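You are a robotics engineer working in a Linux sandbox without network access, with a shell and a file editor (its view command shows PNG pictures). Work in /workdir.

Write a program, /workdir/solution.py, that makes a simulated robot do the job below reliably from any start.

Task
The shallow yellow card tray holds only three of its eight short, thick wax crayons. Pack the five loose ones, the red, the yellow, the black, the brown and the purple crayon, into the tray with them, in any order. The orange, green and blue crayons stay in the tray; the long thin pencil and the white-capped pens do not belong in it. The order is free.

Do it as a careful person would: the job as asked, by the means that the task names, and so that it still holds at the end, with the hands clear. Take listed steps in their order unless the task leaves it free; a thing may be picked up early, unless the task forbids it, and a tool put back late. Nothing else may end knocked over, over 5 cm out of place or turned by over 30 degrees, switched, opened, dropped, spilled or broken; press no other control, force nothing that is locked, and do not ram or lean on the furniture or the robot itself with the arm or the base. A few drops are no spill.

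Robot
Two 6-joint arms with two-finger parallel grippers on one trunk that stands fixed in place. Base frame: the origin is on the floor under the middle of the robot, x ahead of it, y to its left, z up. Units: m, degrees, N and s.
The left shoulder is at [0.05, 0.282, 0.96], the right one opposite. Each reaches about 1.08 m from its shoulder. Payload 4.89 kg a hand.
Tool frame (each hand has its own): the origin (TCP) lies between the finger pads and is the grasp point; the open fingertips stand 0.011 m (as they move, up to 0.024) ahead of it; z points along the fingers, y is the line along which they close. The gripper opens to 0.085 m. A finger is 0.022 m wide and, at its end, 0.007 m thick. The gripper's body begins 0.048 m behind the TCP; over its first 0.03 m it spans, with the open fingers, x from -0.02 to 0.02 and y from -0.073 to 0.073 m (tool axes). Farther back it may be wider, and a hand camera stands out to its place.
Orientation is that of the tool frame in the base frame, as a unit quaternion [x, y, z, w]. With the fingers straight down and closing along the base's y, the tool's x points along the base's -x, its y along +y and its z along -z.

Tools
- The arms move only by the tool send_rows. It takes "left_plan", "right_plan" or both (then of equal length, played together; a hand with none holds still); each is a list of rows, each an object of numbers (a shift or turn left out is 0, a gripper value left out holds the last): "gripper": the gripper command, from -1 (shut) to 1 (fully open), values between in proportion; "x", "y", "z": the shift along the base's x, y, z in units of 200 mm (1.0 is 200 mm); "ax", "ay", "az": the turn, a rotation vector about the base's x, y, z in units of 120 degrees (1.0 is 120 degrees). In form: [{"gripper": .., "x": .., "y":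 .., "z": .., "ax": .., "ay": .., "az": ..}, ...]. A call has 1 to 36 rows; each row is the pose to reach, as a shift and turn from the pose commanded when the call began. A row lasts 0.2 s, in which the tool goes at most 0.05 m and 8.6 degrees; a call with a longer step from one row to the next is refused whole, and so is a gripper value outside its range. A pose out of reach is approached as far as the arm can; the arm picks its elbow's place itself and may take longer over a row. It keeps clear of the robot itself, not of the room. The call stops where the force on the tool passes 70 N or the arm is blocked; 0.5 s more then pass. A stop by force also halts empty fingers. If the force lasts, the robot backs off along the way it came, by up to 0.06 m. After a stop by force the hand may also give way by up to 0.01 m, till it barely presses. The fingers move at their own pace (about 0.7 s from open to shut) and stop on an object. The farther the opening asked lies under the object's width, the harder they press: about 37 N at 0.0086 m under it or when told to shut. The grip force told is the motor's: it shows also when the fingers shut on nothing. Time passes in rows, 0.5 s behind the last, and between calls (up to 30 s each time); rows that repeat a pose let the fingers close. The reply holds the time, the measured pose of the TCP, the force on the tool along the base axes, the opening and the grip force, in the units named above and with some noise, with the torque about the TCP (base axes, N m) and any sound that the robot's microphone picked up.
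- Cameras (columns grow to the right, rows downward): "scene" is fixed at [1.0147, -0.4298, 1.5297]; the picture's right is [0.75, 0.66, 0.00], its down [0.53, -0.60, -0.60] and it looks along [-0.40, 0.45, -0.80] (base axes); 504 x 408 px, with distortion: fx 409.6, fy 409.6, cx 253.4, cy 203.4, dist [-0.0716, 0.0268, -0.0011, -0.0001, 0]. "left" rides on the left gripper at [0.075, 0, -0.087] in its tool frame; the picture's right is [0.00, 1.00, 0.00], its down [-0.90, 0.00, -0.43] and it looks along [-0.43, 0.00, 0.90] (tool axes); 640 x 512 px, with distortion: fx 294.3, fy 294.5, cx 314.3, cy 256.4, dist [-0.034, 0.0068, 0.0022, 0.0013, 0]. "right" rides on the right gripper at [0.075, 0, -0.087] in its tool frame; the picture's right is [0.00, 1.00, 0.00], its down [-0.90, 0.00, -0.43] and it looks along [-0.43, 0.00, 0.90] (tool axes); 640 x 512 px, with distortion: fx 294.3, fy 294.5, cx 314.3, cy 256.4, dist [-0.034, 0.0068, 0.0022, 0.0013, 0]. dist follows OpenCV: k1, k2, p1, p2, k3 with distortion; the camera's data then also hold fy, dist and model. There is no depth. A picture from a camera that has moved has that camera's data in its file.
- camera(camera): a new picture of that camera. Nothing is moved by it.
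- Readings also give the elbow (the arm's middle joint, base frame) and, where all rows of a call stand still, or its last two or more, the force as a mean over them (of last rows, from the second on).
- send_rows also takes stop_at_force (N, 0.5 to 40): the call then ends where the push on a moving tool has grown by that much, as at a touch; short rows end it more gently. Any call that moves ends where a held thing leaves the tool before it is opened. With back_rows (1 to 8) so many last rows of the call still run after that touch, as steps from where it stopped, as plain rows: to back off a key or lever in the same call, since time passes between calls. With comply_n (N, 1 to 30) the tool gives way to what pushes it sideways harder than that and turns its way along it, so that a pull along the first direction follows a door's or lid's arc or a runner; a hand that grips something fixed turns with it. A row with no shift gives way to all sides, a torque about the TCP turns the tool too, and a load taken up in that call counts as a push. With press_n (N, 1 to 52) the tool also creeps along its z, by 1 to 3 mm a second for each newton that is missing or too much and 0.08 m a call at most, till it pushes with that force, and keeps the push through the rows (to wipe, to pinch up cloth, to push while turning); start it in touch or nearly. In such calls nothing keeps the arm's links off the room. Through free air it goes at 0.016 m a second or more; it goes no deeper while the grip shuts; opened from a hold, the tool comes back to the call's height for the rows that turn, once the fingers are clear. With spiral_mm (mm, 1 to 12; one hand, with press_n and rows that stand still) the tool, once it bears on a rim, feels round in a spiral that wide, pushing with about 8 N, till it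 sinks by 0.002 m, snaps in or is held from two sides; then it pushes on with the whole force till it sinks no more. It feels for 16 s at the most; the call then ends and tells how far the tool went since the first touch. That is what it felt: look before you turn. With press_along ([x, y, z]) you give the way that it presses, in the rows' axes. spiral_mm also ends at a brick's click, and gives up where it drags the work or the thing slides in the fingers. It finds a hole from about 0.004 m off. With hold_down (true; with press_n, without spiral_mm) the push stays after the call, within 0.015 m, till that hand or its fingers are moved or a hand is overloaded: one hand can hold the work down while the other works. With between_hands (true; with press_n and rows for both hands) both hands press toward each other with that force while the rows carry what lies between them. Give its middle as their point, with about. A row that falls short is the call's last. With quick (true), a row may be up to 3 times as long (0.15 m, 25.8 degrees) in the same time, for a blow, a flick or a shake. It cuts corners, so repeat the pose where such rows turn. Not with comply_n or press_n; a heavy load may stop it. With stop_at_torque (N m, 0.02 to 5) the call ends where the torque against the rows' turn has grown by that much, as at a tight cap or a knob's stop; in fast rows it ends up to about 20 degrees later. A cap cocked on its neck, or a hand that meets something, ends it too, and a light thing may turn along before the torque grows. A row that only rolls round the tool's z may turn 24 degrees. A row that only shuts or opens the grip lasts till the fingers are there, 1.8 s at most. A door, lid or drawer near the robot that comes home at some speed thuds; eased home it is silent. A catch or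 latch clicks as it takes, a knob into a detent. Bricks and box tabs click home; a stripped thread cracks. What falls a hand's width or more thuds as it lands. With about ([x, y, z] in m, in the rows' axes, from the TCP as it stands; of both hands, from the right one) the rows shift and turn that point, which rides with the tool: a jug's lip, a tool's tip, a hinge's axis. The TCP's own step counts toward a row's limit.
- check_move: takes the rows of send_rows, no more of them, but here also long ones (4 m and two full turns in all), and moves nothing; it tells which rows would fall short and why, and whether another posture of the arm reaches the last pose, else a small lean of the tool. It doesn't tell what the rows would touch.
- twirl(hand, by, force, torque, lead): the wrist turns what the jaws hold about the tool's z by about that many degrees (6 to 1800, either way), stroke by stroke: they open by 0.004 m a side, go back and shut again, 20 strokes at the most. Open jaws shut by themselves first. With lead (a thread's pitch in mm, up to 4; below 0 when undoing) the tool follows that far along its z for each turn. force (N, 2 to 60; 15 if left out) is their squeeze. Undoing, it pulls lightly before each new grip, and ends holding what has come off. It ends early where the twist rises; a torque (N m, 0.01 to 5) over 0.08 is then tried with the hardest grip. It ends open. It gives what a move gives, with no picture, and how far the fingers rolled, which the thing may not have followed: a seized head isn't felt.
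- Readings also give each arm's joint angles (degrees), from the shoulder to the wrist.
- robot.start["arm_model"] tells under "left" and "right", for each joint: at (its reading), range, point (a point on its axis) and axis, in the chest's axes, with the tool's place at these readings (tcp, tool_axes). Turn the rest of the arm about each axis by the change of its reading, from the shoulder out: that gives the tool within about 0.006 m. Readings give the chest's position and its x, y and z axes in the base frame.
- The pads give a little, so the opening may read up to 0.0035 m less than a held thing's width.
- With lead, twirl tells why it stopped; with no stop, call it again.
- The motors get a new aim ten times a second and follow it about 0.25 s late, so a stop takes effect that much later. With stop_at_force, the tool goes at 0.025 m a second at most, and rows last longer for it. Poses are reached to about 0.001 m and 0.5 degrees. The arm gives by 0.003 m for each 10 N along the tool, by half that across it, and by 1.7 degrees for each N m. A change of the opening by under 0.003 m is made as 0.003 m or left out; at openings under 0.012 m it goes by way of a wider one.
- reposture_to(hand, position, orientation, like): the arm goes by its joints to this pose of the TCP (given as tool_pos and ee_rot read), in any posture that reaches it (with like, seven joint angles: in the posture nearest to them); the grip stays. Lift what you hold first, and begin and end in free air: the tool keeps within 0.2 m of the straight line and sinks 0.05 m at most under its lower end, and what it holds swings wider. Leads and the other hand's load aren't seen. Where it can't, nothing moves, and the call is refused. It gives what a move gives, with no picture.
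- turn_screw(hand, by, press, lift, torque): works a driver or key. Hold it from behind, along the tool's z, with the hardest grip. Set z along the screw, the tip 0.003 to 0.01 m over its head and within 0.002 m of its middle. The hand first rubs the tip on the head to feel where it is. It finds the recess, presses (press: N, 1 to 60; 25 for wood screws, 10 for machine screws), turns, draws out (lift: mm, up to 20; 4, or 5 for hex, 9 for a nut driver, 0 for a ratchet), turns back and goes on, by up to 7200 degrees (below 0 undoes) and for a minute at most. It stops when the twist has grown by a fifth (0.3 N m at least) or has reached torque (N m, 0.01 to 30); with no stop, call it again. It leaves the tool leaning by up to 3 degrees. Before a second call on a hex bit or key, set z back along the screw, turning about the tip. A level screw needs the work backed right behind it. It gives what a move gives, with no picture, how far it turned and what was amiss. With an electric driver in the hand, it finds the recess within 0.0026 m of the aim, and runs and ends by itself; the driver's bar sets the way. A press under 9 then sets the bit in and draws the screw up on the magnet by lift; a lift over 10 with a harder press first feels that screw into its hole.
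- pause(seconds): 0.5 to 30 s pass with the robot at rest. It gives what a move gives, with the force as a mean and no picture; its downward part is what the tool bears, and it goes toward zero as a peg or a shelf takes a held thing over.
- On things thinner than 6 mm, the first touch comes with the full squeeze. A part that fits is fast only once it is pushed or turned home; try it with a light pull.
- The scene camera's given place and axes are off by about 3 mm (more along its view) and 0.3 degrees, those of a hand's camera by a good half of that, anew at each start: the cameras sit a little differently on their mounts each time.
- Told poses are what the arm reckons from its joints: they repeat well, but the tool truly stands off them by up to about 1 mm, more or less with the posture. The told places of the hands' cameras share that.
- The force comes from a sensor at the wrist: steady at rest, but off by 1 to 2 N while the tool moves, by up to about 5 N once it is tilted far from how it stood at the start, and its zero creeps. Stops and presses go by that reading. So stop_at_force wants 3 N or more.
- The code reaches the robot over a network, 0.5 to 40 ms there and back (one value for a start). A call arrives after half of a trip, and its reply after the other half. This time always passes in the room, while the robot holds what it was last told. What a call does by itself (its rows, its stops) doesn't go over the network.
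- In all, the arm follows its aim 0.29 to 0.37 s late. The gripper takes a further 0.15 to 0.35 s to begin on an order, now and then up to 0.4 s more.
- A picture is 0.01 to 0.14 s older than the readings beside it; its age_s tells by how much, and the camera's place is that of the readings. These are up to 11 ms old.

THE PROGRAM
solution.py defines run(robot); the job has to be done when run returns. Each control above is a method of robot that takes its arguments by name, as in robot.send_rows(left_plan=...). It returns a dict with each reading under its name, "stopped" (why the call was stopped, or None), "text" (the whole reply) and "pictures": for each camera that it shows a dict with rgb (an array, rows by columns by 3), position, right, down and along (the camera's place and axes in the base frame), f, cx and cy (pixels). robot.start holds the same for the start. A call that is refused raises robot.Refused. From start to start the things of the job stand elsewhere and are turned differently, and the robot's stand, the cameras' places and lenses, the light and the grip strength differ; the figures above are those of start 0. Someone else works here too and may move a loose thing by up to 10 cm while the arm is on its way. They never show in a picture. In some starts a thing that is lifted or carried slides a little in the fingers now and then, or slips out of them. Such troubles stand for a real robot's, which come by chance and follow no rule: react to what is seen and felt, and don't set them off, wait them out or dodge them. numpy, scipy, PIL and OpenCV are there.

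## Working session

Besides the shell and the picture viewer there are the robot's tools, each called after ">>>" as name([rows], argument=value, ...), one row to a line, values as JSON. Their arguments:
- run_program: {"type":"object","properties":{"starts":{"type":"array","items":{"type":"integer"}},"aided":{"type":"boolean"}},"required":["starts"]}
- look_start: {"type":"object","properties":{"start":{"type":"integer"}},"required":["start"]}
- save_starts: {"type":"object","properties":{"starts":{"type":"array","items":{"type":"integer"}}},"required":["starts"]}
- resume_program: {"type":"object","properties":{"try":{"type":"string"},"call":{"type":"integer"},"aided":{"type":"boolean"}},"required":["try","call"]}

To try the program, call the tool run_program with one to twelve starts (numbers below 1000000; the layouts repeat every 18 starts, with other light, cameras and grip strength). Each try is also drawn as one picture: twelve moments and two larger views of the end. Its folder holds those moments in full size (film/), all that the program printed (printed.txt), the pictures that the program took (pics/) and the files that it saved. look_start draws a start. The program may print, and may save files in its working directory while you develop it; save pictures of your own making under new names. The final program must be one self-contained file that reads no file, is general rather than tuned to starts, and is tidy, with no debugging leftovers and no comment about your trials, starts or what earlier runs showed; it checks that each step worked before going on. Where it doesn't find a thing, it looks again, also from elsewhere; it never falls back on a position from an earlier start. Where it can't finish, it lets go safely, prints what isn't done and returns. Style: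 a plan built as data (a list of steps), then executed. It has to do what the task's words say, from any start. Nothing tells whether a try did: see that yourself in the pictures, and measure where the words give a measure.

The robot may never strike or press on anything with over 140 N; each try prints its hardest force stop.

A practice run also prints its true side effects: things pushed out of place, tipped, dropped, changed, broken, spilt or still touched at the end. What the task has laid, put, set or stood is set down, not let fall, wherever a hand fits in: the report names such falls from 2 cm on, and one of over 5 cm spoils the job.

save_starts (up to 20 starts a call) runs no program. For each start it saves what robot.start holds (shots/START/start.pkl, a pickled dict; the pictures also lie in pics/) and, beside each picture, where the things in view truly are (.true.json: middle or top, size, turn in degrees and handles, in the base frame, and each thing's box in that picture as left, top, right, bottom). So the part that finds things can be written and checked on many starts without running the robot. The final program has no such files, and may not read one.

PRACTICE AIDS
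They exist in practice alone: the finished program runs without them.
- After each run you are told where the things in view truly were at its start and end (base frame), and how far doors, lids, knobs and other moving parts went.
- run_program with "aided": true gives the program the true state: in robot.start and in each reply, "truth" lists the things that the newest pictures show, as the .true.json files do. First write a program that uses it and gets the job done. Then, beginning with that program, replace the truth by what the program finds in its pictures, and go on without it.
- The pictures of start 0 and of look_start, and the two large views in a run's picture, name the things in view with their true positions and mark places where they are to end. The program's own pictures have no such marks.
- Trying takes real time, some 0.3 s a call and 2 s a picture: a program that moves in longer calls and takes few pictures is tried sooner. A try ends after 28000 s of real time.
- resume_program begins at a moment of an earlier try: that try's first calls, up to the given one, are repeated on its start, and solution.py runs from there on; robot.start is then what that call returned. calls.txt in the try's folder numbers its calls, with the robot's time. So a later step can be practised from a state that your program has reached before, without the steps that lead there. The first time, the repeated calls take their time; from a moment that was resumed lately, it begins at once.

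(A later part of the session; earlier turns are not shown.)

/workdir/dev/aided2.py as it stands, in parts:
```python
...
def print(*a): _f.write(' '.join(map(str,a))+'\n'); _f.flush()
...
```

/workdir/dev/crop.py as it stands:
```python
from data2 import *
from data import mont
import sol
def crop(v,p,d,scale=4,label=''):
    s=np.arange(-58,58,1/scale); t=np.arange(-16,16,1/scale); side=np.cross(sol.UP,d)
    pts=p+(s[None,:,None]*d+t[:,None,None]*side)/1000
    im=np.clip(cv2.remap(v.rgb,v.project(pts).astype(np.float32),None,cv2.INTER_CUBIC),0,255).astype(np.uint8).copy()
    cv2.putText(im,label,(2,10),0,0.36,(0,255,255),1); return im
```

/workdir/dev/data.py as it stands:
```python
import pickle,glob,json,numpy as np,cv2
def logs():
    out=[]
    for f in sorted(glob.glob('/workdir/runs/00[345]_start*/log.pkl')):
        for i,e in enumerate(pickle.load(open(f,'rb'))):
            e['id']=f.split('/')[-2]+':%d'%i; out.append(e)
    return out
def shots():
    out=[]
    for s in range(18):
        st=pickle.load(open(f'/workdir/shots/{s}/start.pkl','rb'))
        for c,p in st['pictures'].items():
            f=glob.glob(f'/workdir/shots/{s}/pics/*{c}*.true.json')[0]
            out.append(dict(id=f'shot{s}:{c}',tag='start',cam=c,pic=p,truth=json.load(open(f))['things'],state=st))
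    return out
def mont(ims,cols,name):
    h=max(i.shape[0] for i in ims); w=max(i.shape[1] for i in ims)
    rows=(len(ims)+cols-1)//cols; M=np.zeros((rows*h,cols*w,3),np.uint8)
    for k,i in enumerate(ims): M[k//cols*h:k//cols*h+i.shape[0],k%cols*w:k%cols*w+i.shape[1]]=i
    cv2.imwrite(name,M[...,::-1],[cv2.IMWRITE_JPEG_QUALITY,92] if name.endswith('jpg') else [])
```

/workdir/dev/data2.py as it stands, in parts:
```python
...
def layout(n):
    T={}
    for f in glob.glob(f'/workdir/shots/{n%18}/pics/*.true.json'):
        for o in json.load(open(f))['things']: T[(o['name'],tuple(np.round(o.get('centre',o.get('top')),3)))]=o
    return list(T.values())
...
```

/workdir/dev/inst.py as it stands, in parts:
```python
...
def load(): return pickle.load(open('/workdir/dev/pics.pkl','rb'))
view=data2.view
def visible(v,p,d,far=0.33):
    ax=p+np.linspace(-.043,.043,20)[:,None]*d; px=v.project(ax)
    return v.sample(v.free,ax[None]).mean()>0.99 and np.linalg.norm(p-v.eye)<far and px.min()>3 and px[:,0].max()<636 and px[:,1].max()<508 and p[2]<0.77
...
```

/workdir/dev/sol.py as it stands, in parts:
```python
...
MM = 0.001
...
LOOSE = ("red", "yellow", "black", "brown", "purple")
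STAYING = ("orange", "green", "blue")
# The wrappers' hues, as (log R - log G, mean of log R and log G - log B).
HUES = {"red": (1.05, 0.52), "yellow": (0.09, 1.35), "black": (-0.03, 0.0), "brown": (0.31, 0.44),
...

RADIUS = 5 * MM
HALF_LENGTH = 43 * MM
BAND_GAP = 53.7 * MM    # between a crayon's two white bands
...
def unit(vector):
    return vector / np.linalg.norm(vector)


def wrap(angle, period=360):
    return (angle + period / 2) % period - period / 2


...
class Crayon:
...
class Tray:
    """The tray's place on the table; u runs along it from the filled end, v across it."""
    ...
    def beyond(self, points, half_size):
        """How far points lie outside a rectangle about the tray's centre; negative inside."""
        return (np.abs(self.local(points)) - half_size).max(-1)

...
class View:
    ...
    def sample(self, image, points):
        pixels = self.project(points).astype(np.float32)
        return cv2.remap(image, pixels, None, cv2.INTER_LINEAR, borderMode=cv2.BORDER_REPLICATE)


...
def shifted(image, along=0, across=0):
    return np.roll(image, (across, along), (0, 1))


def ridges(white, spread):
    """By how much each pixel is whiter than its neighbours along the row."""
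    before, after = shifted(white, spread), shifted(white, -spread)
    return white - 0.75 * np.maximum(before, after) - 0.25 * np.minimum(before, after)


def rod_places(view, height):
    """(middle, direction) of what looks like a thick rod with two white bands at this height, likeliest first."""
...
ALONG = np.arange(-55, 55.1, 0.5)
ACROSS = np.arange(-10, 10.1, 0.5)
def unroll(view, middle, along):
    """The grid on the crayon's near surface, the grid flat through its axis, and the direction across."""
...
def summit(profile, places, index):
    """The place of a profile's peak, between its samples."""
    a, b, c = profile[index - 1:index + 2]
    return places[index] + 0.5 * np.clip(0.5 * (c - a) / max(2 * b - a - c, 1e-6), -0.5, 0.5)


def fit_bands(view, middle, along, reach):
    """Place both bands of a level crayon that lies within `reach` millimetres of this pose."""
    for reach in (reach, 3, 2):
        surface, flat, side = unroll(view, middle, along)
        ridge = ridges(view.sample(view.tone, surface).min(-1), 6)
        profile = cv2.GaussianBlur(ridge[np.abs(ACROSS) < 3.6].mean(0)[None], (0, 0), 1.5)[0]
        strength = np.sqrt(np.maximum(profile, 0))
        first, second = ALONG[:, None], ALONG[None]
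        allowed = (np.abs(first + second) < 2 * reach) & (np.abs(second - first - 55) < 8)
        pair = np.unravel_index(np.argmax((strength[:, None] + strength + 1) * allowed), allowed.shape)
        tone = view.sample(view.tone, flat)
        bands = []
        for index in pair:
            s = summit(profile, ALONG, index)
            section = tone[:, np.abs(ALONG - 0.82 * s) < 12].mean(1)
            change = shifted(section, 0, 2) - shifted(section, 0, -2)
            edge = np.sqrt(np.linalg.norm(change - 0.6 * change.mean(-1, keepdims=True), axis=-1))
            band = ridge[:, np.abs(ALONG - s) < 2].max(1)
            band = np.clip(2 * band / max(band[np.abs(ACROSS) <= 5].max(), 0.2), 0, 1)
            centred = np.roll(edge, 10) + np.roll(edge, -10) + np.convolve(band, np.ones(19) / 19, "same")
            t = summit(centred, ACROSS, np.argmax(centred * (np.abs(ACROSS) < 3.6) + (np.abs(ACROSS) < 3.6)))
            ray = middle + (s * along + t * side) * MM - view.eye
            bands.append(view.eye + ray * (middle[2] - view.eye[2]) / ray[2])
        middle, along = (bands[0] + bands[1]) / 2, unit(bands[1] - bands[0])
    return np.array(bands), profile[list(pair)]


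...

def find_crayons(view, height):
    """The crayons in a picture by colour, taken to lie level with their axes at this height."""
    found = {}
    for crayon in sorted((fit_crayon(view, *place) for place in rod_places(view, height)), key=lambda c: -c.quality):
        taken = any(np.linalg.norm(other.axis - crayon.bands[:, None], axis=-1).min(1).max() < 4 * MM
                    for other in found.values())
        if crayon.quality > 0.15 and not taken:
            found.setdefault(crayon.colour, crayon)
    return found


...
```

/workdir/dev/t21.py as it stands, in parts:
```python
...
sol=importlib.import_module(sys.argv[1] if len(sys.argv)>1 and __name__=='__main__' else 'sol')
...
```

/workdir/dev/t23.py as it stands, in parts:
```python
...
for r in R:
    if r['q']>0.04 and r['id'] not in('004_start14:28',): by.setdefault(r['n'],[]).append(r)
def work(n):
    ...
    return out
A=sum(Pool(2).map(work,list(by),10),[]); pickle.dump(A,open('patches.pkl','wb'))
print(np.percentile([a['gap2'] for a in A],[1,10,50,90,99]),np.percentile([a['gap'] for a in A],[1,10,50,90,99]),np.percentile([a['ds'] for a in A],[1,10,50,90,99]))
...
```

View /workdir/dev/m.png

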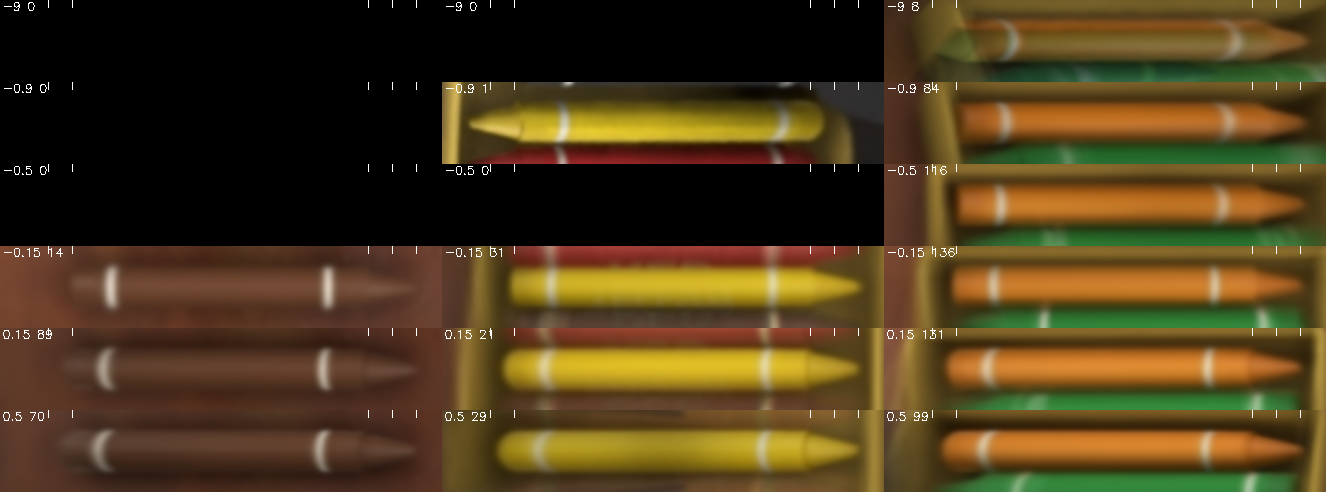

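```bash
cd /workdir/dev && cat > t24.py <<'E'
import pickle,numpy as np,cv2
from exp import *
from scipy.optimize import minimize
A=[a for a in pickle.load(open('patches.pkl','rb')) if not a['id'].startswith('004_start14:2') and a['q']>.1 or a['c']=='yellow' and not a['tray']]
def diff(c,l): return np.linalg.norm(c-l*c.mean(-1,keepdims=True),axis=-1)
sat=lambda x,k:x/(x+k)
def feats(a,e):
    T=a['flat'].astype(np.float32)[:,::e]; S=a['surf'].astype(np.float32); lean=(37-e*a['ea']*1000)/(a['perp']*1000)
    body=np.median(S[np.ix_(np.abs(ACROSS)<=3,np.abs(ALONG)<23)].reshape(-1,3),0)
    def at(s,t):
        s,t=np.broadcast_arrays(np.atleast_2d(s),np.atleast_2d(t)); return cv2.remap(T,((s+55)*2).astype(np.float32),((t+10)*2).astype(np.float32),1)
    def patch(s,l,t,w): return T[np.ix_(np.abs(ACROSS-t)<=w/2,np.abs(ALONG-s)<=l/2)].mean((0,1))
    f={}
    def cone(t):
        i=patch(43.5,4,t,2); return np.sqrt(max(0,(i-patch(43.5,4,t-4,1))@(i-patch(43.5,4,t+4,1))))-.87*np.std(i-body)
    f['old']=max(cone(t) for t in(-1,0,1))
    inner=patch(44,4,0,2)
    f['hue']=-sat(diff(inner-body,1),.3); f['hue.7']=-sat(diff(inner-body,.7),.3); f['lum']=-sat(abs((inner-body).mean()),.3)
    s=np.arange(41,47.1,1); r=np.interp(s,[37.5,49],[4.3,1.2])
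    for l in(0,.7):
        ce=[diff((at(s,k*np.maximum(r-1.3,0))-at(s,k*(r+1.3))).mean((0,1)),l) for k in(-1,1)]
        f[f'cmin{l}']=sat(min(ce),.2); f[f'csum{l}']=sat(ce[0],.2)/2+sat(ce[1],.2)/2
        t=np.arange(-2,2.1,1); b=37+np.maximum(lean,0)*np.sqrt(25-t*t)
        f[f'butt{l}']=-sat(diff((at(b-1.5,t)-at(b+1.5,t)).mean((0,1)),l),.2)
        f[f'axis{l}']=-sat(diff(patch(34,3,0,2)-patch(44,3,0,2),l),.3)
        f[f'tipend{l}']=sat(diff(patch(46.5,2,0,1.5)-patch(51,2,0,1.5),l),.3)
        f[f'cont{l}']=-sat(diff((at(b-1.5,t)-at(b+3.5,t)).mean((0,1)),l),.3)
    f['out']=sat(min(diff(patch(44,4,k*5,1)-body,.7) for k in(-1,1))/(diff(inner-body,.7)+.03),1)
    f['out2']=sat(np.mean([diff(patch(44,4,k*5,1)-body,.7) for k in(-1,1)])/(diff(inner-body,.7)+.03),1)
    return f
F=[(feats(a,1),feats(a,-1)) for a in A]; K=list(F[0][0]); X=np.array([[p[k]-m[k] for k in K] for p,m in F])
good=np.array([not a['tray'] or a['step'].split()[0] in('tray','CHECK_PACKED','CHECK_ALL','LOCATE_TRAY','MAKE_ROOM') for a in A]); tray=np.array([a['tray'] for a in A])
np.set_printoptions(suppress=True,precision=2,linewidth=190)
def rep(n,x): print(n,'wrong loose',(x[~tray]<=0).sum(),'tray',(x[good&tray]<=0).sum(),'other',(x[~good]<=0).sum(),'pct',np.percentile(x[good],[0,.2,1,5,50]))
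print(len(A),(~tray).sum(),good.sum())
for k,n in enumerate(K): rep(n,X[:,k])
def fit(cols):
    r=minimize(lambda w:np.logaddexp(0,-X[:,cols]@w)@(good+.2)+.02*w@w,np.ones(len(cols))); return r.fun,r.x
sel=[]
for _ in range(4):
    k=min((k for k in range(1,len(K)) if k not in sel),key=lambda k:fit(sel+[k])[0]); sel.append(k); l,w=fit(sel); rep(f'{[K[i] for i in sel]} {w} {l:.1f}',X[:,sel]@w/w.mean())
pickle.dump((K,X,good,tray,[(a['id'],a['c']) for a in A]),open('r24.pkl','wb'))
E
python t24.py
```

```text
3224 948 1950
old wrong loose 4 tray 7 other 80 pct [-0.13 -0.05  0.12  0.44  1.17]
hue wrong loose 148 tray 27 other 83 pct [-0.37 -0.32 -0.21 -0.09  0.37]
hue.7 wrong loose 120 tray 17 other 57 pct [-0.29 -0.26 -0.19 -0.04  0.32]
lum wrong loose 271 tray 285 other 365 pct [-0.52 -0.51 -0.39 -0.25  0.14]
cmin0 wrong loose 1 tray 0 other 39 pct [-0.02  0.14  0.24  0.36  0.63]
csum0 wrong loose 0 tray 0 other 33 pct [0.11 0.18 0.24 0.35 0.6 ]
butt0 wrong loose 74 tray 3 other 75 pct [-0.38 -0.29 -0.16  0.03  0.33]
axis0 wrong loose 51 tray 41 other 199 pct [-0.33 -0.28 -0.15  0.01  0.26]
tipend0 wrong loose 13 tray 226 other 277 pct [-0.38 -0.29 -0.18 -0.09  0.31]
cont0 wrong loose 68 tray 10 other 109 pct [-0.34 -0.24 -0.13  0.03  0.31]
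cmin0.7 wrong loose 1 tray 0 other 48 pct [-0.06  0.14  0.25  0.35  0.6 ]
csum0.7 wrong loose 0 tray 0 other 34 pct [0.05 0.2  0.27 0.36 0.59]
butt0.7 wrong loose 34 tray 0 other 71 pct [-0.21 -0.17 -0.07  0.09  0.41]
axis0.7 wrong loose 47 tray 11 other 116 pct [-0.19 -0.16 -0.08  0.04  0.36]
tipend0.7 wrong loose 9 tray 95 other 160 pct [-0.21 -0.18 -0.11 -0.01  0.37]
cont0.7 wrong loose 29 tray 8 other 97 pct [-0.15 -0.13 -0.04  0.07  0.37]
out wrong loose 61 tray 3 other 64 pct [-0.25 -0.21 -0.11  0.03  0.27]
out2 wrong loose 35 tray 0 other 53 pct [-0.18 -0.12 -0.04  0.07  0.28]
['csum0'] [15.3] 26.0 wrong loose 0 tray 0 other 33 pct [0.11 0.18 0.24 0.35 0.6 ]
['csum0', 'butt0.7'] [10.91  7.82] 13.2 wrong loose 0 tray 0 other 8 pct [0.31 0.43 0.54 0.64 1.02]
['csum0', 'butt0.7', 'csum0.7'] [6.71 7.84 4.68] 11.9 wrong loose 0 tray 0 other 8 pct [0.49 0.6  0.77 0.95 1.52]
['csum0', 'butt0.7', 'csum0.7', 'butt0'] [7.02 5.38 4.49 3.53] 11.3 wrong loose 0 tray 0 other 8 pct [0.66 0.73 0.95 1.23 1.98]
```

```bash
cd /workdir/dev && cat > t25.py <<'E'
import pickle,numpy as np,cv2,collections
from exp import *
A=[a for a in pickle.load(open('patches.pkl','rb')) if a['q']>.2 or not a['tray']]
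np.set_printoptions(suppress=True,precision=2,linewidth=190)
names=LOOSE+STAYING
def body(a,pc):
    S=a['surf'].astype(np.float32)[np.ix_(np.abs(ACROSS)<=3.5,np.abs(ALONG)<34)].reshape(-1,3); w=S.min(1)
    return np.median(S[w<=np.percentile(w,pc)],0)
y=np.array([names.index(a['c']) for a in A])
for pc in(100,50,30):
    B=np.array([body(a,pc) for a in A]); base=np.array([np.exp(np.median(B[y==k],0))-12 for k in range(8)])
    print(pc,dict(zip(names,map(tuple,base.round().astype(int).tolist()))))
    for wg,wl,wb in((.1,.1,.3),(.2,.1,.3),(.1,.2,.5),(.05,.05,.3)):
        gain,glare=np.meshgrid(np.geomspace(.4,2,17),np.r_[-.04,np.linspace(0,.8,12)**2])
        looks=np.log(np.clip(gain[...,None]*(base[:,None,None]+255*glare[...,None]),0,255)+12)
        c=looks[None]-B[:,None,None,None]
        off=(np.linalg.norm(c-(1-wb)*c.mean(-1,keepdims=True),axis=-1)+wg*np.abs(np.log(gain))+wl*np.abs(glare)).min((2,3))
        own=off[np.arange(len(y)),y]; o=off.copy(); o[np.arange(len(y)),y]=9; m=o.min(1)-own
        print('  ',wg,wl,wb,'wrong',(m<0).sum(),'margin',np.percentile(m,[0,.1,.5,2]),'own',np.percentile(own,[50,95,99,100]),collections.Counter((names[a],names[b]) for a,b in zip(y[m<.03],o.argmin(1)[m<.03])))
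E
python t25.py
```

```text
100 {'red': (185, 56, 56), 'yellow': (223, 192, 46), 'black': (46, 45, 44), 'brown': (94, 63, 45), 'purple': (81, 52, 115), 'orange': (196, 118, 40), 'green': (49, 125, 58), 'blue': (51, 57, 109)}
   0.1 0.1 0.3 wrong 30 margin [-0.5  -0.38 -0.01  0.02] own [0.05 0.13 0.25 0.71] Counter({('yellow', 'orange'): 86, ('brown', 'orange'): 3, ('orange', 'green'): 2, ('purple', 'blue'): 2, ('blue', 'black'): 2, ('brown', 'yellow'): 2, ('red', 'brown'): 1, ('blue', 'green'): 1, ('red', 'orange'): 1})
   0.2 0.1 0.3 wrong 34 margin [-0.53 -0.38 -0.01  0.03] own [0.06 0.16 0.29 0.78] Counter({('yellow', 'orange'): 44, ('brown', 'orange'): 3, ('blue', 'black'): 3, ('orange', 'green'): 2, ('purple', 'blue'): 2, ('brown', 'yellow'): 2, ('red', 'brown'): 1, ('blue', 'green'): 1, ('red', 'yellow'): 1, ('orange', 'yellow'): 1})
   0.1 0.2 0.5 wrong 28 margin [-0.52 -0.39 -0.01  0.01] own [0.06 0.15 0.27 0.76] Counter({('yellow', 'orange'): 93, ('brown', 'orange'): 3, ('orange', 'green'): 2, ('purple', 'blue'): 2, ('blue', 'black'): 2, ('brown', 'yellow'): 2, ('red', 'brown'): 1, ('blue', 'green'): 1, ('red', 'yellow'): 1})
   0.05 0.05 0.3 wrong 31 margin [-0.52 -0.36 -0.    0.01] own [0.04 0.12 0.23 0.64] Counter({('yellow', 'orange'): 97, ('black', 'brown'): 4, ('brown', 'orange'): 4, ('orange', 'green'): 2, ('purple', 'blue'): 2, ('brown', 'yellow'): 2, ('blue', 'green'): 1, ('red', 'orange'): 1, ('blue', 'black'): 1})
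50 {'red': (160, 42, 42), 'yellow': (205, 170, 29), 'black': (33, 33, 32), 'brown': (78, 49, 33), 'purple': (68, 41, 98), 'orange': (175, 100, 28), 'green': (38, 107, 45), 'blue': (39, 45, 92)}
   0.1 0.1 0.3 wrong 23 margin [-0.68 -0.3  -0.01  0.03] own [0.06 0.14 0.26 0.84] Counter({('yellow', 'orange'): 41, ('orange', 'yellow'): 6, ('brown', 'orange'): 5, ('blue', 'purple'): 5, ('orange', 'green'): 2, ('red', 'orange'): 2, ('blue', 'green'): 1, ('red', 'yellow'): 1})
   0.2 0.1 0.3 wrong 18 margin [-0.66 -0.29 -0.    0.05] own [0.07 0.18 0.3  0.9 ] Counter({('yellow', 'orange'): 20, ('orange', 'yellow'): 6, ('blue', 'purple'): 5, ('brown', 'orange'): 4, ('orange', 'green'): 2, ('red', 'orange'): 2, ('blue', 'green'): 1, ('red', 'yellow'): 1, ('blue', 'black'): 1})
   0.1 0.2 0.5 wrong 43 margin [-0.68 -0.31 -0.02  0.02] own [0.06 0.15 0.28 0.88] Counter({('yellow', 'orange'): 53, ('orange', 'yellow'): 9, ('blue', 'purple'): 6, ('brown', 'orange'): 4, ('orange', 'green'): 2, ('red', 'orange'): 2, ('blue', 'green'): 1, ('red', 'yellow'): 1, ('blue', 'black'): 1})
   0.05 0.05 0.3 wrong 34 margin [-0.69 -0.31 -0.01  0.02] own [0.05 0.12 0.25 0.78] Counter({('yellow', 'orange'): 55, ('orange', 'yellow'): 11, ('blue', 'purple'): 6, ('brown', 'orange'): 5, ('orange', 'green'): 2, ('black', 'brown'): 2, ('red', 'orange'): 2, ('blue', 'green'): 1, ('red', 'yellow'): 1})
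30 {'red': (144, 35, 35), 'yellow': (188, 156, 23), 'black': (29, 28, 27), 'brown': (70, 43, 29), 'purple': (61, 36, 87), 'orange': (154, 87, 23), 'green': (33, 96, 39), 'blue': (34, 39, 82)}
   0.1 0.1 0.3 wrong 42 margin [-0.6  -0.54 -0.07  0.03] own [0.06 0.18 0.3  0.91] Counter({('yellow', 'orange'): 26, ('blue', 'purple'): 21, ('brown', 'orange'): 5, ('red', 'orange'): 3, ('orange', 'brown'): 2, ('black', 'brown'): 2, ('orange', 'yellow'): 2, ('purple', 'black'): 1, ('green', 'yellow'): 1, ('blue', 'green'): 1, ('brown', 'yellow'): 1, ('blue', 'black'): 1})
   0.2 0.1 0.3 wrong 39 margin [-0.61 -0.51 -0.08  0.05] own [0.08 0.22 0.35 0.98] Counter({('blue', 'purple'): 21, ('yellow', 'orange'): 5, ('brown', 'orange'): 3, ('red', 'orange'): 3, ('orange', 'brown'): 2, ('blue', 'black'): 2, ('brown', 'black'): 1, ('purple', 'black'): 1, ('green', 'yellow'): 1, ('orange', 'yellow'): 1, ('green', 'black'): 1, ('blue', 'green'): 1, ('brown', 'yellow'): 1})
   0.1 0.2 0.5 wrong 62 margin [-0.6  -0.54 -0.09  0.02] own [0.07 0.19 0.33 0.95] Counter({('yellow', 'orange'): 34, ('blue', 'purple'): 21, ('brown', 'orange'): 4, ('red', 'orange'): 3, ('orange', 'brown'): 2, ('black', 'brown'): 2, ('purple', 'black'): 1, ('green', 'yellow'): 1, ('orange', 'yellow'): 1, ('blue', 'green'): 1, ('brown', 'yellow'): 1, ('blue', 'black'): 1})
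   0.05 0.05 0.3 wrong 42 margin [-0.62 -0.51 -0.08  0.02] own [0.05 0.16 0.28 0.85] Counter({('yellow', 'orange'): 31, ('blue', 'purple'): 21, ('brown', 'orange'): 6, ('orange', 'yellow'): 4, ('black', 'brown'): 4, ('red', 'orange'): 3, ('purple', 'black'): 1, ('orange', 'brown'): 1, ('green', 'yellow'): 1, ('blue', 'green'): 1, ('brown', 'yellow'): 1})
```

```bash
cd /workdir/dev && cat > t25.py <<'E'
import pickle,numpy as np,cv2,collections
from exp import *
A=[a for a in pickle.load(open('patches.pkl','rb')) if a['q']>.2 or not a['tray']]
np.set_printoptions(suppress=True,precision=2,linewidth=190)
names=LOOSE+STAYING
def body(a,lim,pc):
    S=a['surf'].astype(np.float32)[np.ix_(np.abs(ACROSS)<=3.5,np.abs(ALONG)<34)].reshape(-1,3); w=S.min(1)
    return np.median(S[w<=max(lim,np.percentile(w,pc))],0)
y=np.array([names.index(a['c']) for a in A])
for lim,pc in((9,20),(4.9,25),(4.7,25),(4.7,15)):
    B=np.array([body(a,lim,pc) for a in A]); H=np.c_[B[:,0]-B[:,1],(B[:,0]+B[:,1])/2-B[:,2]]; L=B[:,:2].mean(1)
    known=np.array([np.median(H[y==k],0) for k in range(8)]); kl=np.array([np.median(L[y==k]) for k in range(8)])
    print(lim,pc,dict(zip(names,np.c_[known,kl].astype(float).round(2).tolist())))
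    for lo,wd,wl,dz in((.55,.1,0,0),(.3,.1,.3,.3),(.2,.1,.4,.3),(.2,.15,.5,.3),(.2,.15,.25,0)):
        depth=np.clip(H@known.T/(known*known).sum(1),lo,1.45)
        off=np.linalg.norm(H[:,None]-depth[...,None]*known,axis=-1)+wd*np.abs(np.log(depth))*[c!='black' for c in names]+wl*np.maximum(0,np.abs(L[:,None]-kl)-dz)
        own=off[np.arange(len(y)),y]; o=off.copy(); o[np.arange(len(y)),y]=9; m=o.min(1)-own
        print('  ',lo,wd,wl,dz,'wrong',(m<0).sum(),'margin',np.percentile(m,[.3,.5,2]),'own',np.percentile(own,[50,95,99]),dict(collections.Counter((names[a][:3]+'>'+names[b][:3]) for a,b in zip(y[m<.03],o.argmin(1)[m<.03]))))
E
python t25.py
```

```text
9 20 {'red': [1.05, 0.52, 4.75], 'yellow': [0.13, 1.25, 5.39], 'black': [0.01, 0.03, 4.05], 'brown': [0.36, 0.46, 4.49], 'purple': [0.38, -0.49, 4.34], 'orange': [0.46, 1.15, 5.11], 'green': [-0.84, 0.29, 4.52], 'blue': [-0.08, -0.63, 4.19]}
   0.55 0.1 0 0 wrong 46 margin [-0.4  -0.37  0.07] own [0.04 0.14 0.5 ] {'ora>gre': 2, 'bro>ora': 3, 'pur>blu': 2, 'blu>gre': 1, 'red>ora': 1, 'bro>yel': 2, 'blu>bla': 1, 'yel>bla': 35, 'yel>bro': 1}
   0.3 0.1 0.3 0.3 wrong 13 margin [-0.02  0.03  0.09] own [0.04 0.14 0.28] {'bla>bro': 6, 'ora>gre': 2, 'bro>ora': 4, 'pur>blu': 2, 'blu>gre': 1, 'red>ora': 1, 'blu>bla': 1, 'bro>yel': 1}
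   0.2 0.1 0.4 0.3 wrong 13 margin [-0.02  0.03  0.11] own [0.04 0.16 0.22] {'bla>bro': 4, 'ora>gre': 2, 'bro>ora': 4, 'pur>blu': 2, 'blu>gre': 1, 'red>ora': 1, 'blu>bla': 1, 'bro>yel': 1}
   0.2 0.15 0.5 0.3 wrong 13 margin [-0.03  0.05  0.13] own [0.04 0.18 0.28] {'ora>gre': 2, 'bro>ora': 4, 'pur>blu': 2, 'blu>gre': 1, 'red>ora': 1, 'blu>bla': 2, 'bro>yel': 1}
   0.2 0.15 0.25 0 wrong 13 margin [-0.03  0.02  0.12] own [0.08 0.22 0.32] {'bla>bro': 3, 'ora>gre': 2, 'bro>ora': 4, 'pur>blu': 2, 'blu>gre': 1, 'red>yel': 1, 'yel>ora': 2, 'blu>bla': 2, 'bro>yel': 1, 'ora>yel': 1}
4.9 25 {'red': [1.07, 0.53, 4.72], 'yellow': [0.14, 1.33, 5.36], 'black': [0.01, 0.02, 4.03], 'brown': [0.36, 0.46, 4.47], 'purple': [0.38, -0.5, 4.33], 'orange': [0.46, 1.16, 5.1], 'green': [-0.84, 0.29, 4.5], 'blue': [-0.08, -0.63, 4.17]}
   0.55 0.1 0 0 wrong 10 margin [-0.    0.05  0.12] own [0.03 0.12 0.18] {'ora>gre': 2, 'bro>ora': 3, 'blu>gre': 1, 'pur>blu': 1, 'red>ora': 1, 'bro>yel': 1, 'blu>bla': 1, 'yel>bro': 1}
   0.3 0.1 0.3 0.3 wrong 11 margin [-0.01  0.04  0.14] own [0.04 0.13 0.19] {'bla>bro': 5, 'ora>gre': 2, 'bro>ora': 5, 'blu>gre': 1, 'pur>blu': 1, 'red>ora': 1, 'blu>bla': 1}
   0.2 0.1 0.4 0.3 wrong 11 margin [-0.03  0.04  0.14] own [0.04 0.14 0.2 ] {'bla>bro': 3, 'ora>gre': 2, 'bro>ora': 5, 'blu>gre': 1, 'pur>blu': 1, 'red>ora': 1, 'blu>bla': 1}
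   0.2 0.15 0.5 0.3 wrong 12 margin [-0.03  0.08  0.17] own [0.04 0.15 0.24] {'ora>gre': 2, 'bro>ora': 5, 'blu>gre': 1, 'pur>blu': 1, 'red>ora': 1, 'blu>bla': 2}
   0.2 0.15 0.25 0 wrong 11 margin [-0.02  0.07  0.17] own [0.08 0.19 0.26] {'ora>gre': 2, 'bro>ora': 5, 'blu>gre': 1, 'pur>blu': 1, 'red>ora': 1, 'yel>ora': 2, 'blu>bla': 2, 'ora>yel': 1}
4.7 25 {'red': [1.09, 0.54, 4.7], 'yellow': [0.14, 1.36, 5.35], 'black': [0.01, 0.02, 4.01], 'brown': [0.36, 0.46, 4.45], 'purple': [0.39, -0.5, 4.31], 'orange': [0.47, 1.16, 5.09], 'green': [-0.85, 0.29, 4.49], 'blue': [-0.08, -0.63, 4.15]}
   0.55 0.1 0 0 wrong 10 margin [0.01 0.05 0.13] own [0.03 0.13 0.19] {'ora>gre': 2, 'bro>ora': 4, 'blu>gre': 1, 'pur>blu': 1, 'red>ora': 1, 'yel>ora': 1, 'yel>bro': 1}
   0.3 0.1 0.3 0.3 wrong 10 margin [0.01 0.04 0.15] own [0.04 0.13 0.19] {'bla>bro': 4, 'ora>gre': 2, 'bro>ora': 5, 'blu>gre': 1, 'pur>blu': 1, 'red>ora': 1, 'yel>ora': 1}
   0.2 0.1 0.4 0.3 wrong 9 margin [0.   0.04 0.16] own [0.04 0.14 0.2 ] {'bla>bro': 3, 'ora>gre': 2, 'bro>ora': 5, 'blu>gre': 1, 'pur>blu': 1, 'red>ora': 1, 'yel>ora': 1}
   0.2 0.15 0.5 0.3 wrong 10 margin [0.01 0.09 0.18] own [0.04 0.15 0.23] {'ora>gre': 2, 'bro>ora': 4, 'blu>gre': 1, 'pur>blu': 1, 'red>ora': 1, 'yel>ora': 1, 'blu>bla': 1}
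   0.2 0.15 0.25 0 wrong 9 margin [0.02 0.08 0.18] own [0.08 0.19 0.26] {'ora>gre': 2, 'bro>ora': 4, 'blu>gre': 1, 'pur>blu': 1, 'red>ora': 1, 'yel>ora': 2}
4.7 15 {'red': [1.09, 0.54, 4.7], 'yellow': [0.14, 1.36, 5.35], 'black': [0.01, 0.02, 4.01], 'brown': [0.36, 0.46, 4.45], 'purple': [0.39, -0.5, 4.31], 'orange': [0.47, 1.16, 5.09], 'green': [-0.85, 0.29, 4.49], 'blue': [-0.08, -0.63, 4.15]}
   0.55 0.1 0 0 wrong 9 margin [0.04 0.09 0.15] own [0.03 0.12 0.17] {'ora>gre': 2, 'bro>ora': 4, 'blu>gre': 1, 'pur>blu': 1, 'red>ora': 1}
   0.3 0.1 0.3 0.3 wrong 10 margin [0.01 0.04 0.15] own [0.04 0.13 0.19] {'bla>bro': 4, 'ora>gre': 2, 'bro>ora': 5, 'blu>gre': 1, 'pur>blu': 1, 'red>ora': 1, 'yel>ora': 1}
   0.2 0.1 0.4 0.3 wrong 9 margin [0.   0.04 0.15] own [0.04 0.13 0.2 ] {'bla>bro': 3, 'ora>gre': 2, 'bro>ora': 5, 'blu>gre': 1, 'pur>blu': 1, 'red>ora': 1, 'yel>ora': 1}
   0.2 0.15 0.5 0.3 wrong 10 margin [0.01 0.09 0.18] own [0.04 0.15 0.23] {'ora>gre': 2, 'bro>ora': 4, 'blu>gre': 1, 'pur>blu': 1, 'red>ora': 1, 'yel>ora': 1, 'blu>bla': 1}
   0.2 0.15 0.25 0 wrong 9 margin [0.02 0.08 0.17] own [0.08 0.19 0.26] {'ora>gre': 2, 'bro>ora': 4, 'blu>gre': 1, 'pur>blu': 1, 'red>ora': 1, 'yel>ora': 2}
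```

```bash
cd /workdir/dev && python - <<'E'
s=open('sol.py').read()
a=s.index('def fit_bands('); b=s.index('def find_crayons(')
new='''def sharpness(change):
    """From 0 to 1, how clear an edge this change of tone makes; a mere shadow counts for less."""
    size = np.linalg.norm(change - 0.6 * change.mean(-1, keepdims=True), axis=-1)
    return size / (size + 0.25)


def fit_bands(view, middle, along, reach):
    """Place both bands of a level crayon that lies within `reach` millimetres of this pose; tell their contrast."""
    near = np.abs(ACROSS) <= 4
    for reach in (reach, 3):
        surface, flat, side = unroll(view, middle, along)
        rings = np.array([ridges(view.sample(view.tone, surface[near][::2] + t * MM * side).min(-1), 6)
                          for t in ACROSS[near]])
        tone = cv2.blur(view.sample(view.tone, flat), (41, 1))
        edge = sharpness(shifted(tone, 0, 2) - shifted(tone, 0, -2))
        flanks = np.sqrt(shifted(edge, 0, 10) * shifted(edge, 0, -10))[near][:, np.searchsorted(ALONG, 0.75 * ALONG)]
        score = cv2.GaussianBlur(np.maximum(rings, 0).mean(1) * (flanks + 0.35), (0, 0), 1.2)
        first, second = ALONG[:, None], ALONG[None]
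        stretch = (second - first - 54.5) / 8
        merit = score.max(0)[:, None] + score.max(0) - 0.1 * stretch ** 2
        merit[(np.abs(first + second) > 2 * reach) | (np.abs(stretch) > 1)] = -1
        bands, contrast = [], []
        for column in np.unravel_index(merit.argmax(), merit.shape):
            row = score[1:-1, column].argmax() + 1
            s, t = summit(score[row], ALONG, column), summit(score[:, column], ACROSS[near], row)
            ray = middle + (s * along + t * side) * MM - view.eye
            bands.append(view.eye + ray * (middle[2] - view.eye[2]) / ray[2])
            contrast.append(np.percentile(rings[row, :, column], 70))
        middle, along = (bands[0] + bands[1]) / 2, unit(bands[1] - bands[0])
    return np.array(bands), np.array(contrast)


def name_colour(tone):
    """The nearest crayon colour, however much glare pales it, and how far off it is."""
    r, g, b = tone
    hue, known = np.array([r - g, (r + g) / 2 - b]), np.array(list(COLOURS.values()))
    hues, lightness = known[:, :2], known[:, 2]
    depth = np.clip(hues @ hue / (hues * hues).sum(1), 0.3, 1.45)
    off = np.linalg.norm(hue - depth[:, None] * hues, axis=1)
    off += 0.13 * np.abs(np.log(depth)) * [colour != "black" for colour in COLOURS]
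    off += 0.35 * np.maximum(0, np.abs((r + g) / 2 - lightness) - 0.4)
    return list(COLOURS)[off.argmin()], off.min()


def outline_edges(view, middle, along, side):
    """How sharp a crayon's outline is: along six stretches of its flanks, and at each end as a cone and as a butt."""
    run = np.linspace(-1, 1, 7)

    def edge(s, t, normal):
        points = middle + (s[:, None] * along + t[:, None] * side) * MM
        inside, outside = view.sample(view.tone, points + np.array([[[-1.3]], [[1.3]]]) * MM * normal).mean(1)
        return sharpness(inside - outside)

    flanks = [edge(s + 9 * run, way * 5 + 0 * run, side) for s in (-20, 0, 20) for way in (-1, 1)]
    cones, butts = [], []
    for end in (-1, 1):
        ray = middle + end * 37 * MM * along - view.eye
        overhang = max(0, end * ray @ along) / np.linalg.norm(np.cross(ray, along))
        cones.append(np.mean([edge(end * (44 + 3 * run), way * (2.5 - 0.8 * run), side) for way in (-1, 1)]))
        butts.append(edge(end * (37 + overhang * np.sqrt(25 - 4 * run ** 2)), 2 * run, along))
    return np.array(flanks), np.array(cones), np.array(butts)


def fit_crayon(view, middle, along, reach=7):
    """Fit a crayon near this pose, and judge its colour, its tip and how much it looks like a crayon."""
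    bands, contrast = fit_bands(view, middle, along, reach)
    middle, along, gap = bands.mean(0), unit(bands[1] - bands[0]), np.linalg.norm(bands[1] - bands[0])
    surface, _, side = unroll(view, middle, along)
    wrapper = surface[np.ix_(np.abs(ACROSS) <= 3.5, np.abs(ALONG) < 34)]
    tones = view.sample(view.tone, wrapper).reshape(-1, 3)
    whiteness = tones.min(1)
    # Bands, lettering and glare are left out of the wrapper's colour.
    body = tones[whiteness <= max(4.7, np.percentile(whiteness, 15))]
    hues = body - body.mean(1, keepdims=True)
    mottle = np.percentile(np.linalg.norm(hues - np.median(hues, 0), axis=1), 70)
    colour, off_colour = name_colour(np.median(body, 0))
    # On a pale wrapper the bands cannot stand out much.
    contrast /= np.clip(WHITE - np.median(whiteness), 0.3, 1)
    flanks, cones, butts = outline_edges(view, middle, along, side)
    ends = cones + butts[::-1]
    quality = np.clip(contrast.min() / 0.7, 0, 1) ** 0.4 * (flanks.mean() * (flanks.min() + 0.05) * ends.max()) ** (1/3)
    quality *= np.exp(-(mottle / 0.45) ** 2 - (off_colour / 0.4) ** 2 - ((gap - BAND_GAP - MM) / (8 * MM)) ** 2)
    quality *= view.sample(view.free, wrapper).mean() > 0.8
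    c = Crayon(colour, bands, contrast, ends[1] - ends[0], quality)
    c.dbg = dict(con=contrast.min(), fm=flanks.mean(), fmin=flanks.min(), end=ends.max(), tip=abs(c.tip), mottle=mottle, off=off_colour, dgap=abs(gap/MM-54.2), cone=cones[ends.argmax()], butt=butts[1-ends.argmax()], free=view.sample(view.free, wrapper).mean())
    return c


'''
s=s[:a]+new+s[b:]
a=s.index("# The wrappers' hues"); b=s.index('RADIUS = 5')
s=s[:a]+'''# The wrappers' colours, from the logarithms r, g, b of their pixels: (r - g, (r + g) / 2 - b, (r + g) / 2).
COLOURS = {"red": (1.09, 0.54, 4.7), "yellow": (0.14, 1.36, 5.35), "black": (0.01, 0.02, 4.0),
           "brown": (0.36, 0.46, 4.45), "purple": (0.39, -0.5, 4.3), "orange": (0.47, 1.16, 5.1),
           "green": (-0.85, 0.29, 4.5), "blue": (-0.08, -0.63, 4.15)}
WHITE = 5.6

'''+s[b:]
s=s.replace('HUES','COLOURS')
open('sol.py','w').write(s)
E
python t21.py sol
cat > t26.py <<'E'
"""full detection: all candidates with features"""
from inst import *
import sol
from multiprocessing import Pool
cv2.setNumThreads(1)
P=load()
def work(n):
    e=P[n]; v=view(e,sol); z=0.767 if e['step'].split()[0] in('tray','CHECK_PACKED','MAKE_ROOM','LOCATE_TRAY') else 0.765
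    pl=sol.rod_places(v,z); C=[sol.fit_crayon(v,*p) for p in pl]
    return n,C,[(c,p,d) for c,p,d,t in e['T'] if c and visible(v,p,d)]
if __name__=='__main__':
    seen=set(); N=[]
    for n,e in enumerate(P):
        k=(e['start'],e['full'],tuple(np.round(e['tcp']*50)),len(e['T']),e['step'] if e['full'] else 0,len(e.get('picked',[])))
        if e['step'].split()[0] not in('held','over','laid','pushed','LAY','MAKE_ROOM') and k not in seen: seen.add(k); N.append(n)
    print(len(N)); pickle.dump(Pool(2).map(work,N,5),open('r26.pkl','wb'))
E
time python t26.py
```

```text
red 293 misnamed 1 q [0.11 0.36 0.59 0.73] tip [-0.15  0.22  0.6   0.83] dy [ 0.2   0.58  2.24 11.14] gap [52.15 52.31 55.28 56.26] [186.  53.  54.]
yellow 372 misnamed 0 q [0.25 0.27 0.41 0.65] tip [-0.52  0.34  0.65  0.9 ] dy [0.16 0.43 0.71 5.54] gap [52.07 52.25 55.22 55.58] [227. 194.  42.]
black 294 misnamed 0 q [0.48 0.59 0.66 0.76] tip [-0.89  0.25  0.68  0.88] dy [0.17 0.44 0.67 1.35] gap [52.11 52.46 55.26 55.51] [44. 43. 43.]
brown 315 misnamed 4 q [0.28 0.33 0.42 0.54] tip [-0.1   0.11  0.36  0.6 ] dy [0.19 0.54 1.25 2.11] gap [51.73 52.22 55.19 55.61] [93. 60. 43.]
purple 323 misnamed 3 q [0.29 0.46 0.76 0.86] tip [-0.78  0.13  0.75  1.07] dy [0.16 0.42 1.04 3.51] gap [51.65 52.18 55.21 55.71] [ 79.  50. 115.]
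orange 593 misnamed 6 q [0.04 0.3  0.57 0.75] tip [-0.57  0.19  0.55  0.84] dy [0.25 0.62 1.34 3.83] gap [52.19 52.3  55.33 62.67] [203. 121.  39.]
green 550 misnamed 1 q [0.   0.18 0.69 0.86] tip [-0.54  0.25  0.71  1.02] dy [0.25 0.54 1.07 2.42] gap [51.89 52.43 55.3  55.7 ] [ 47. 127.  56.]
blue 520 misnamed 2 q [0.18 0.37 0.73 0.9 ] tip [-0.97  0.21  0.8   1.11] dy [0.26 0.63 1.2  2.31] gap [52.08 52.52 55.29 56.  ] [ 50.  56. 111.]
502
real	4m28.307s
user	8m36.211s
sys	0m4.653s
```

```bash
cd /workdir/dev && cat > t27.py <<'E'
from inst import *
import sol,sys,collections
from crop import crop,mont
P=load(); R=pickle.load(open('r26.pkl','rb')); np.set_printoptions(suppress=True,precision=2,linewidth=190)
Q=(lambda c:c.quality) if len(sys.argv)<2 else eval('lambda c:(lambda con,fm,fmin,end,tip,mottle,off,dgap,cone,butt,free:'+sys.argv[1]+')(**c.dbg)')
true=[];ghost=[]
for n,C,T in R:
    e=P[n]; C=sorted(C,key=lambda c:-Q(c)); kept=[]
    for c in C:
        if not any(np.linalg.norm(o.axis-c.bands[:,None],axis=-1).min(1).max()<.004 for o in kept): kept.append(c)
    match=lambda c,p,d:np.linalg.norm((c.bands.mean(0)-p+sol.BAND_SHIFT*d)[:2])<.007 and abs(c.along@d)>.995
    for col,p,d in T:
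        m=[c for c in kept if match(c,p,d)]; true.append((Q(m[0]) if m else 0,n,col,p,d,m[0] if m else None))
    tr=[o for o in data2.layout(e['start']) if o['name']=='crayon tray inside'][0]; tray=sol.Tray(np.array(tr['top']),tr['yaw'])
    for c in kept:
        if any(match(c,p,k*d) for _,p,d,_ in e['T'] for k in(1,-1)): continue
        if tray.beyond(c.bands,sol.TRAY_OUTER+.01).max()<0 and (not e['full']) and e['picked'] and abs(sol.wrap(c.yaw-tray.yaw-90,180))<6: continue
        ghost.append((Q(c),n,c))
true.sort(key=lambda x:x[0]); ghost.sort(key=lambda x:-x[0])
print(len(true),'true',np.array([t[0] for t in true[:60:2]])); print('ghost',np.array([g[0] for g in ghost[:90:3]]))
for k in true[-1][5].dbg: print(k,np.percentile([t[5].dbg[k] for t in true if t[5]],[.5,2,10,50,90,99]),np.percentile([g[2].dbg[k] for g in ghost[:200]],[10,50,90]))
ims=[crop(view(P[n],sol),p,d,3,f"{P[n]['id'][9:]} {col}>{c.colour if c else None} q{q:.2f}") for q,n,col,p,d,c in true[:30:2]]
ims+=[crop(view(P[n],sol),c.bands.mean(0),c.along,3,f"G {P[n]['id'][9:]} {c.colour} q{q:.2f}") for q,n,c in ghost[:54:3]]
mont(ims,3,'m.png')
E
python t27.py
```

```text
1328 true [0.   0.   0.   0.   0.   0.   0.   0.   0.   0.   0.   0.   0.   0.   0.   0.   0.   0.   0.   0.   0.   0.13 0.24 0.26 0.27 0.29 0.33 0.33 0.34 0.35]
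ghost [0.96 0.88 0.86 0.85 0.84 0.82 0.8  0.8  0.79 0.76 0.75 0.71 0.68 0.66 0.63 0.61 0.59 0.57 0.55 0.55 0.52 0.51 0.48 0.45 0.43 0.41 0.4  0.4  0.39 0.38]
con [0.48 0.62 0.8  1.09 1.28 1.45] [0.44 0.91 1.17]
fm [0.4  0.43 0.52 0.72 0.78 0.81] [0.41 0.53 0.75]
fmin [0.18 0.26 0.38 0.67 0.76 0.78] [0.23 0.35 0.71]
end [0.61 0.72 0.95 1.34 1.5  1.56] [0.64 1.03 1.35]
tip [0.25 0.35 0.58 0.92 1.17 1.3 ] [0.18 0.56 1.02]
mottle [0.01 0.02 0.03 0.09 0.22 0.39] [0.08 0.21 0.31]
off [0.   0.   0.01 0.04 0.09 0.17] [0.02 0.08 0.16]
dgap [0.   0.02 0.12 0.53 1.33 1.96] [0.11 0.87 2.37]
cone [0.38 0.44 0.54 0.68 0.76 0.79] [0.27 0.51 0.7 ]
butt [0.12 0.18 0.4  0.65 0.76 0.8 ] [0.21 0.54 0.74]
free [0.99 1.   1.   1.   1.   1.  ] [0.98 1.   1.  ]
```

View /workdir/dev/m.png

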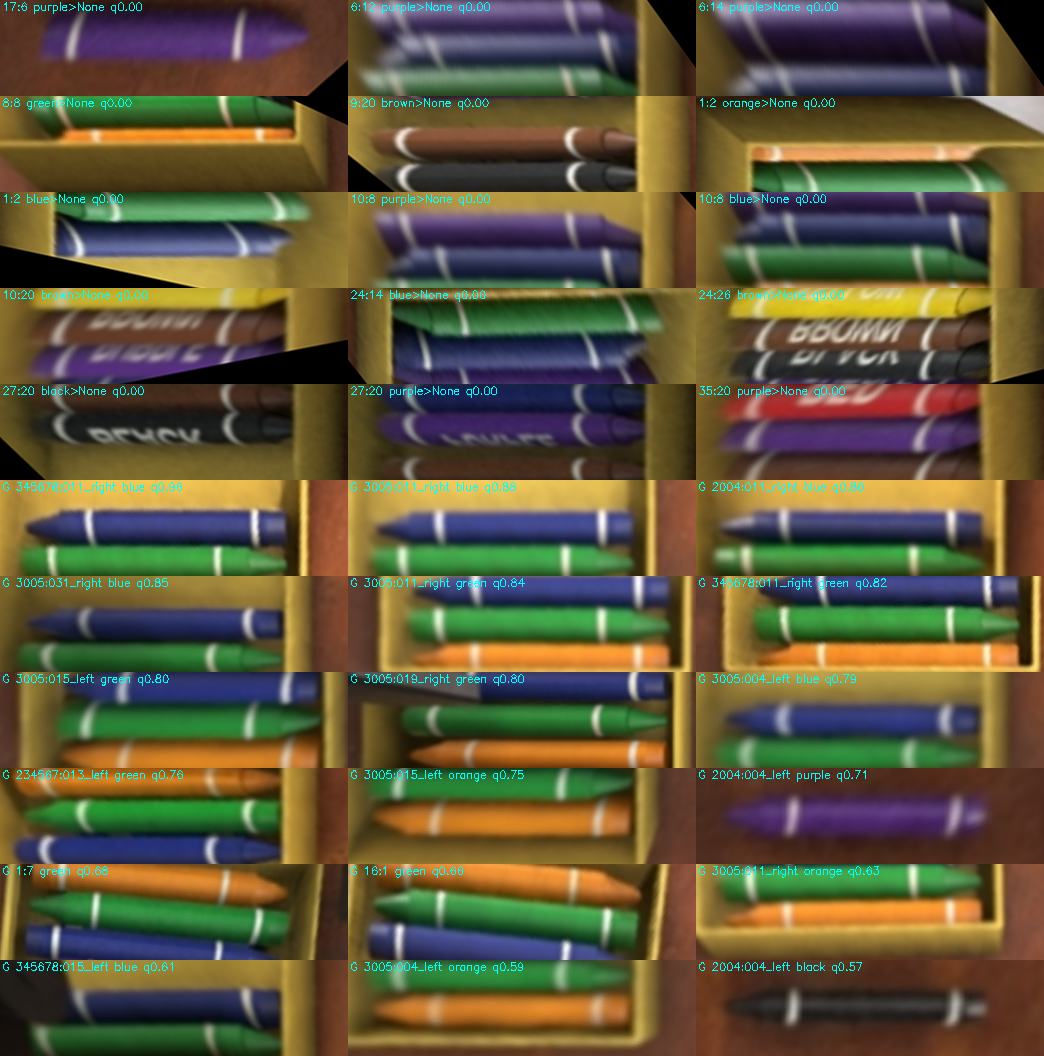

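```bash
cd /workdir/dev && grep -m1 take_stock ../runs/007_start3005/trace.txt; grep -m1 take_stock ../runs/007_start345678/trace.txt; python - <<'E'
import data2
for s in(3005,345678): print([ (o.get('top',o.get('centre')),o['yaw']) for o in data2.layout(s) if o['name'] in('crayon tray inside','wax crayon')])
E
python - <<'E'
s=open('t27.py').read()
s=s.replace("        ghost.append","        if any(np.linalg.norm((c.centre-p)[:2])<.016 and abs(c.along@d)>.99 and c.colour==col for col,p,d,_ in e['T']): continue\n        ghost.append")
s=s.replace("true[:30:2]","[t for t in true if t[5]][:18:2]").replace("ghost[:54:3]","ghost[:48:2]")
open('t27.py','w').write(s)
E
python t27.py | head -2
```

```text
   take_stock ([913.2, 18.3, 756.4], 74.5, 0.86, [('green', -45.2, 3.1), ('blue', -34.2, 0.2)], 'v', [1.9, 0.4])
   take_stock ([916.1, 57.4, 757.5], 76.1, 0.89, [('orange', -57.0, 0.7), ('green', -45.9, 0.2), ('blue', -34.2, 0.3)], 'v', [13.8, 0.4, 0.9])
[([0.85, 0.25, 0.765], -90.0), ([0.912, 0.016, 0.762], 74.0), ([0.85, 0.18, 0.765], -90.0), ([0.85, -0.08, 0.765], -90.0), ([0.85, -0.15, 0.765], -90.0), ([0.85, -0.22, 0.765], -90.0)]
[([0.85, 0.25, 0.765], -90.0), ([0.916, 0.056, 0.762], 76.0), ([0.85, 0.18, 0.765], -90.0), ([0.85, -0.08, 0.765], -90.0), ([0.85, -0.15, 0.765], -90.0), ([0.85, -0.22, 0.765], -90.0)]
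1328 true [0.   0.   0.   0.   0.   0.   0.   0.   0.   0.   0.   0.   0.   0.   0.   0.   0.   0.   0.   0.   0.   0.13 0.24 0.26 0.27 0.29 0.33 0.33 0.34 0.35]
ghost [0.96 0.88 0.86 0.85 0.83 0.82 0.8  0.8  0.77 0.76 0.72 0.68 0.64 0.63 0.6  0.56 0.54 0.52 0.48 0.45 0.43 0.41 0.4  0.38 0.38 0.37 0.37 0.36 0.35 0.35]
```

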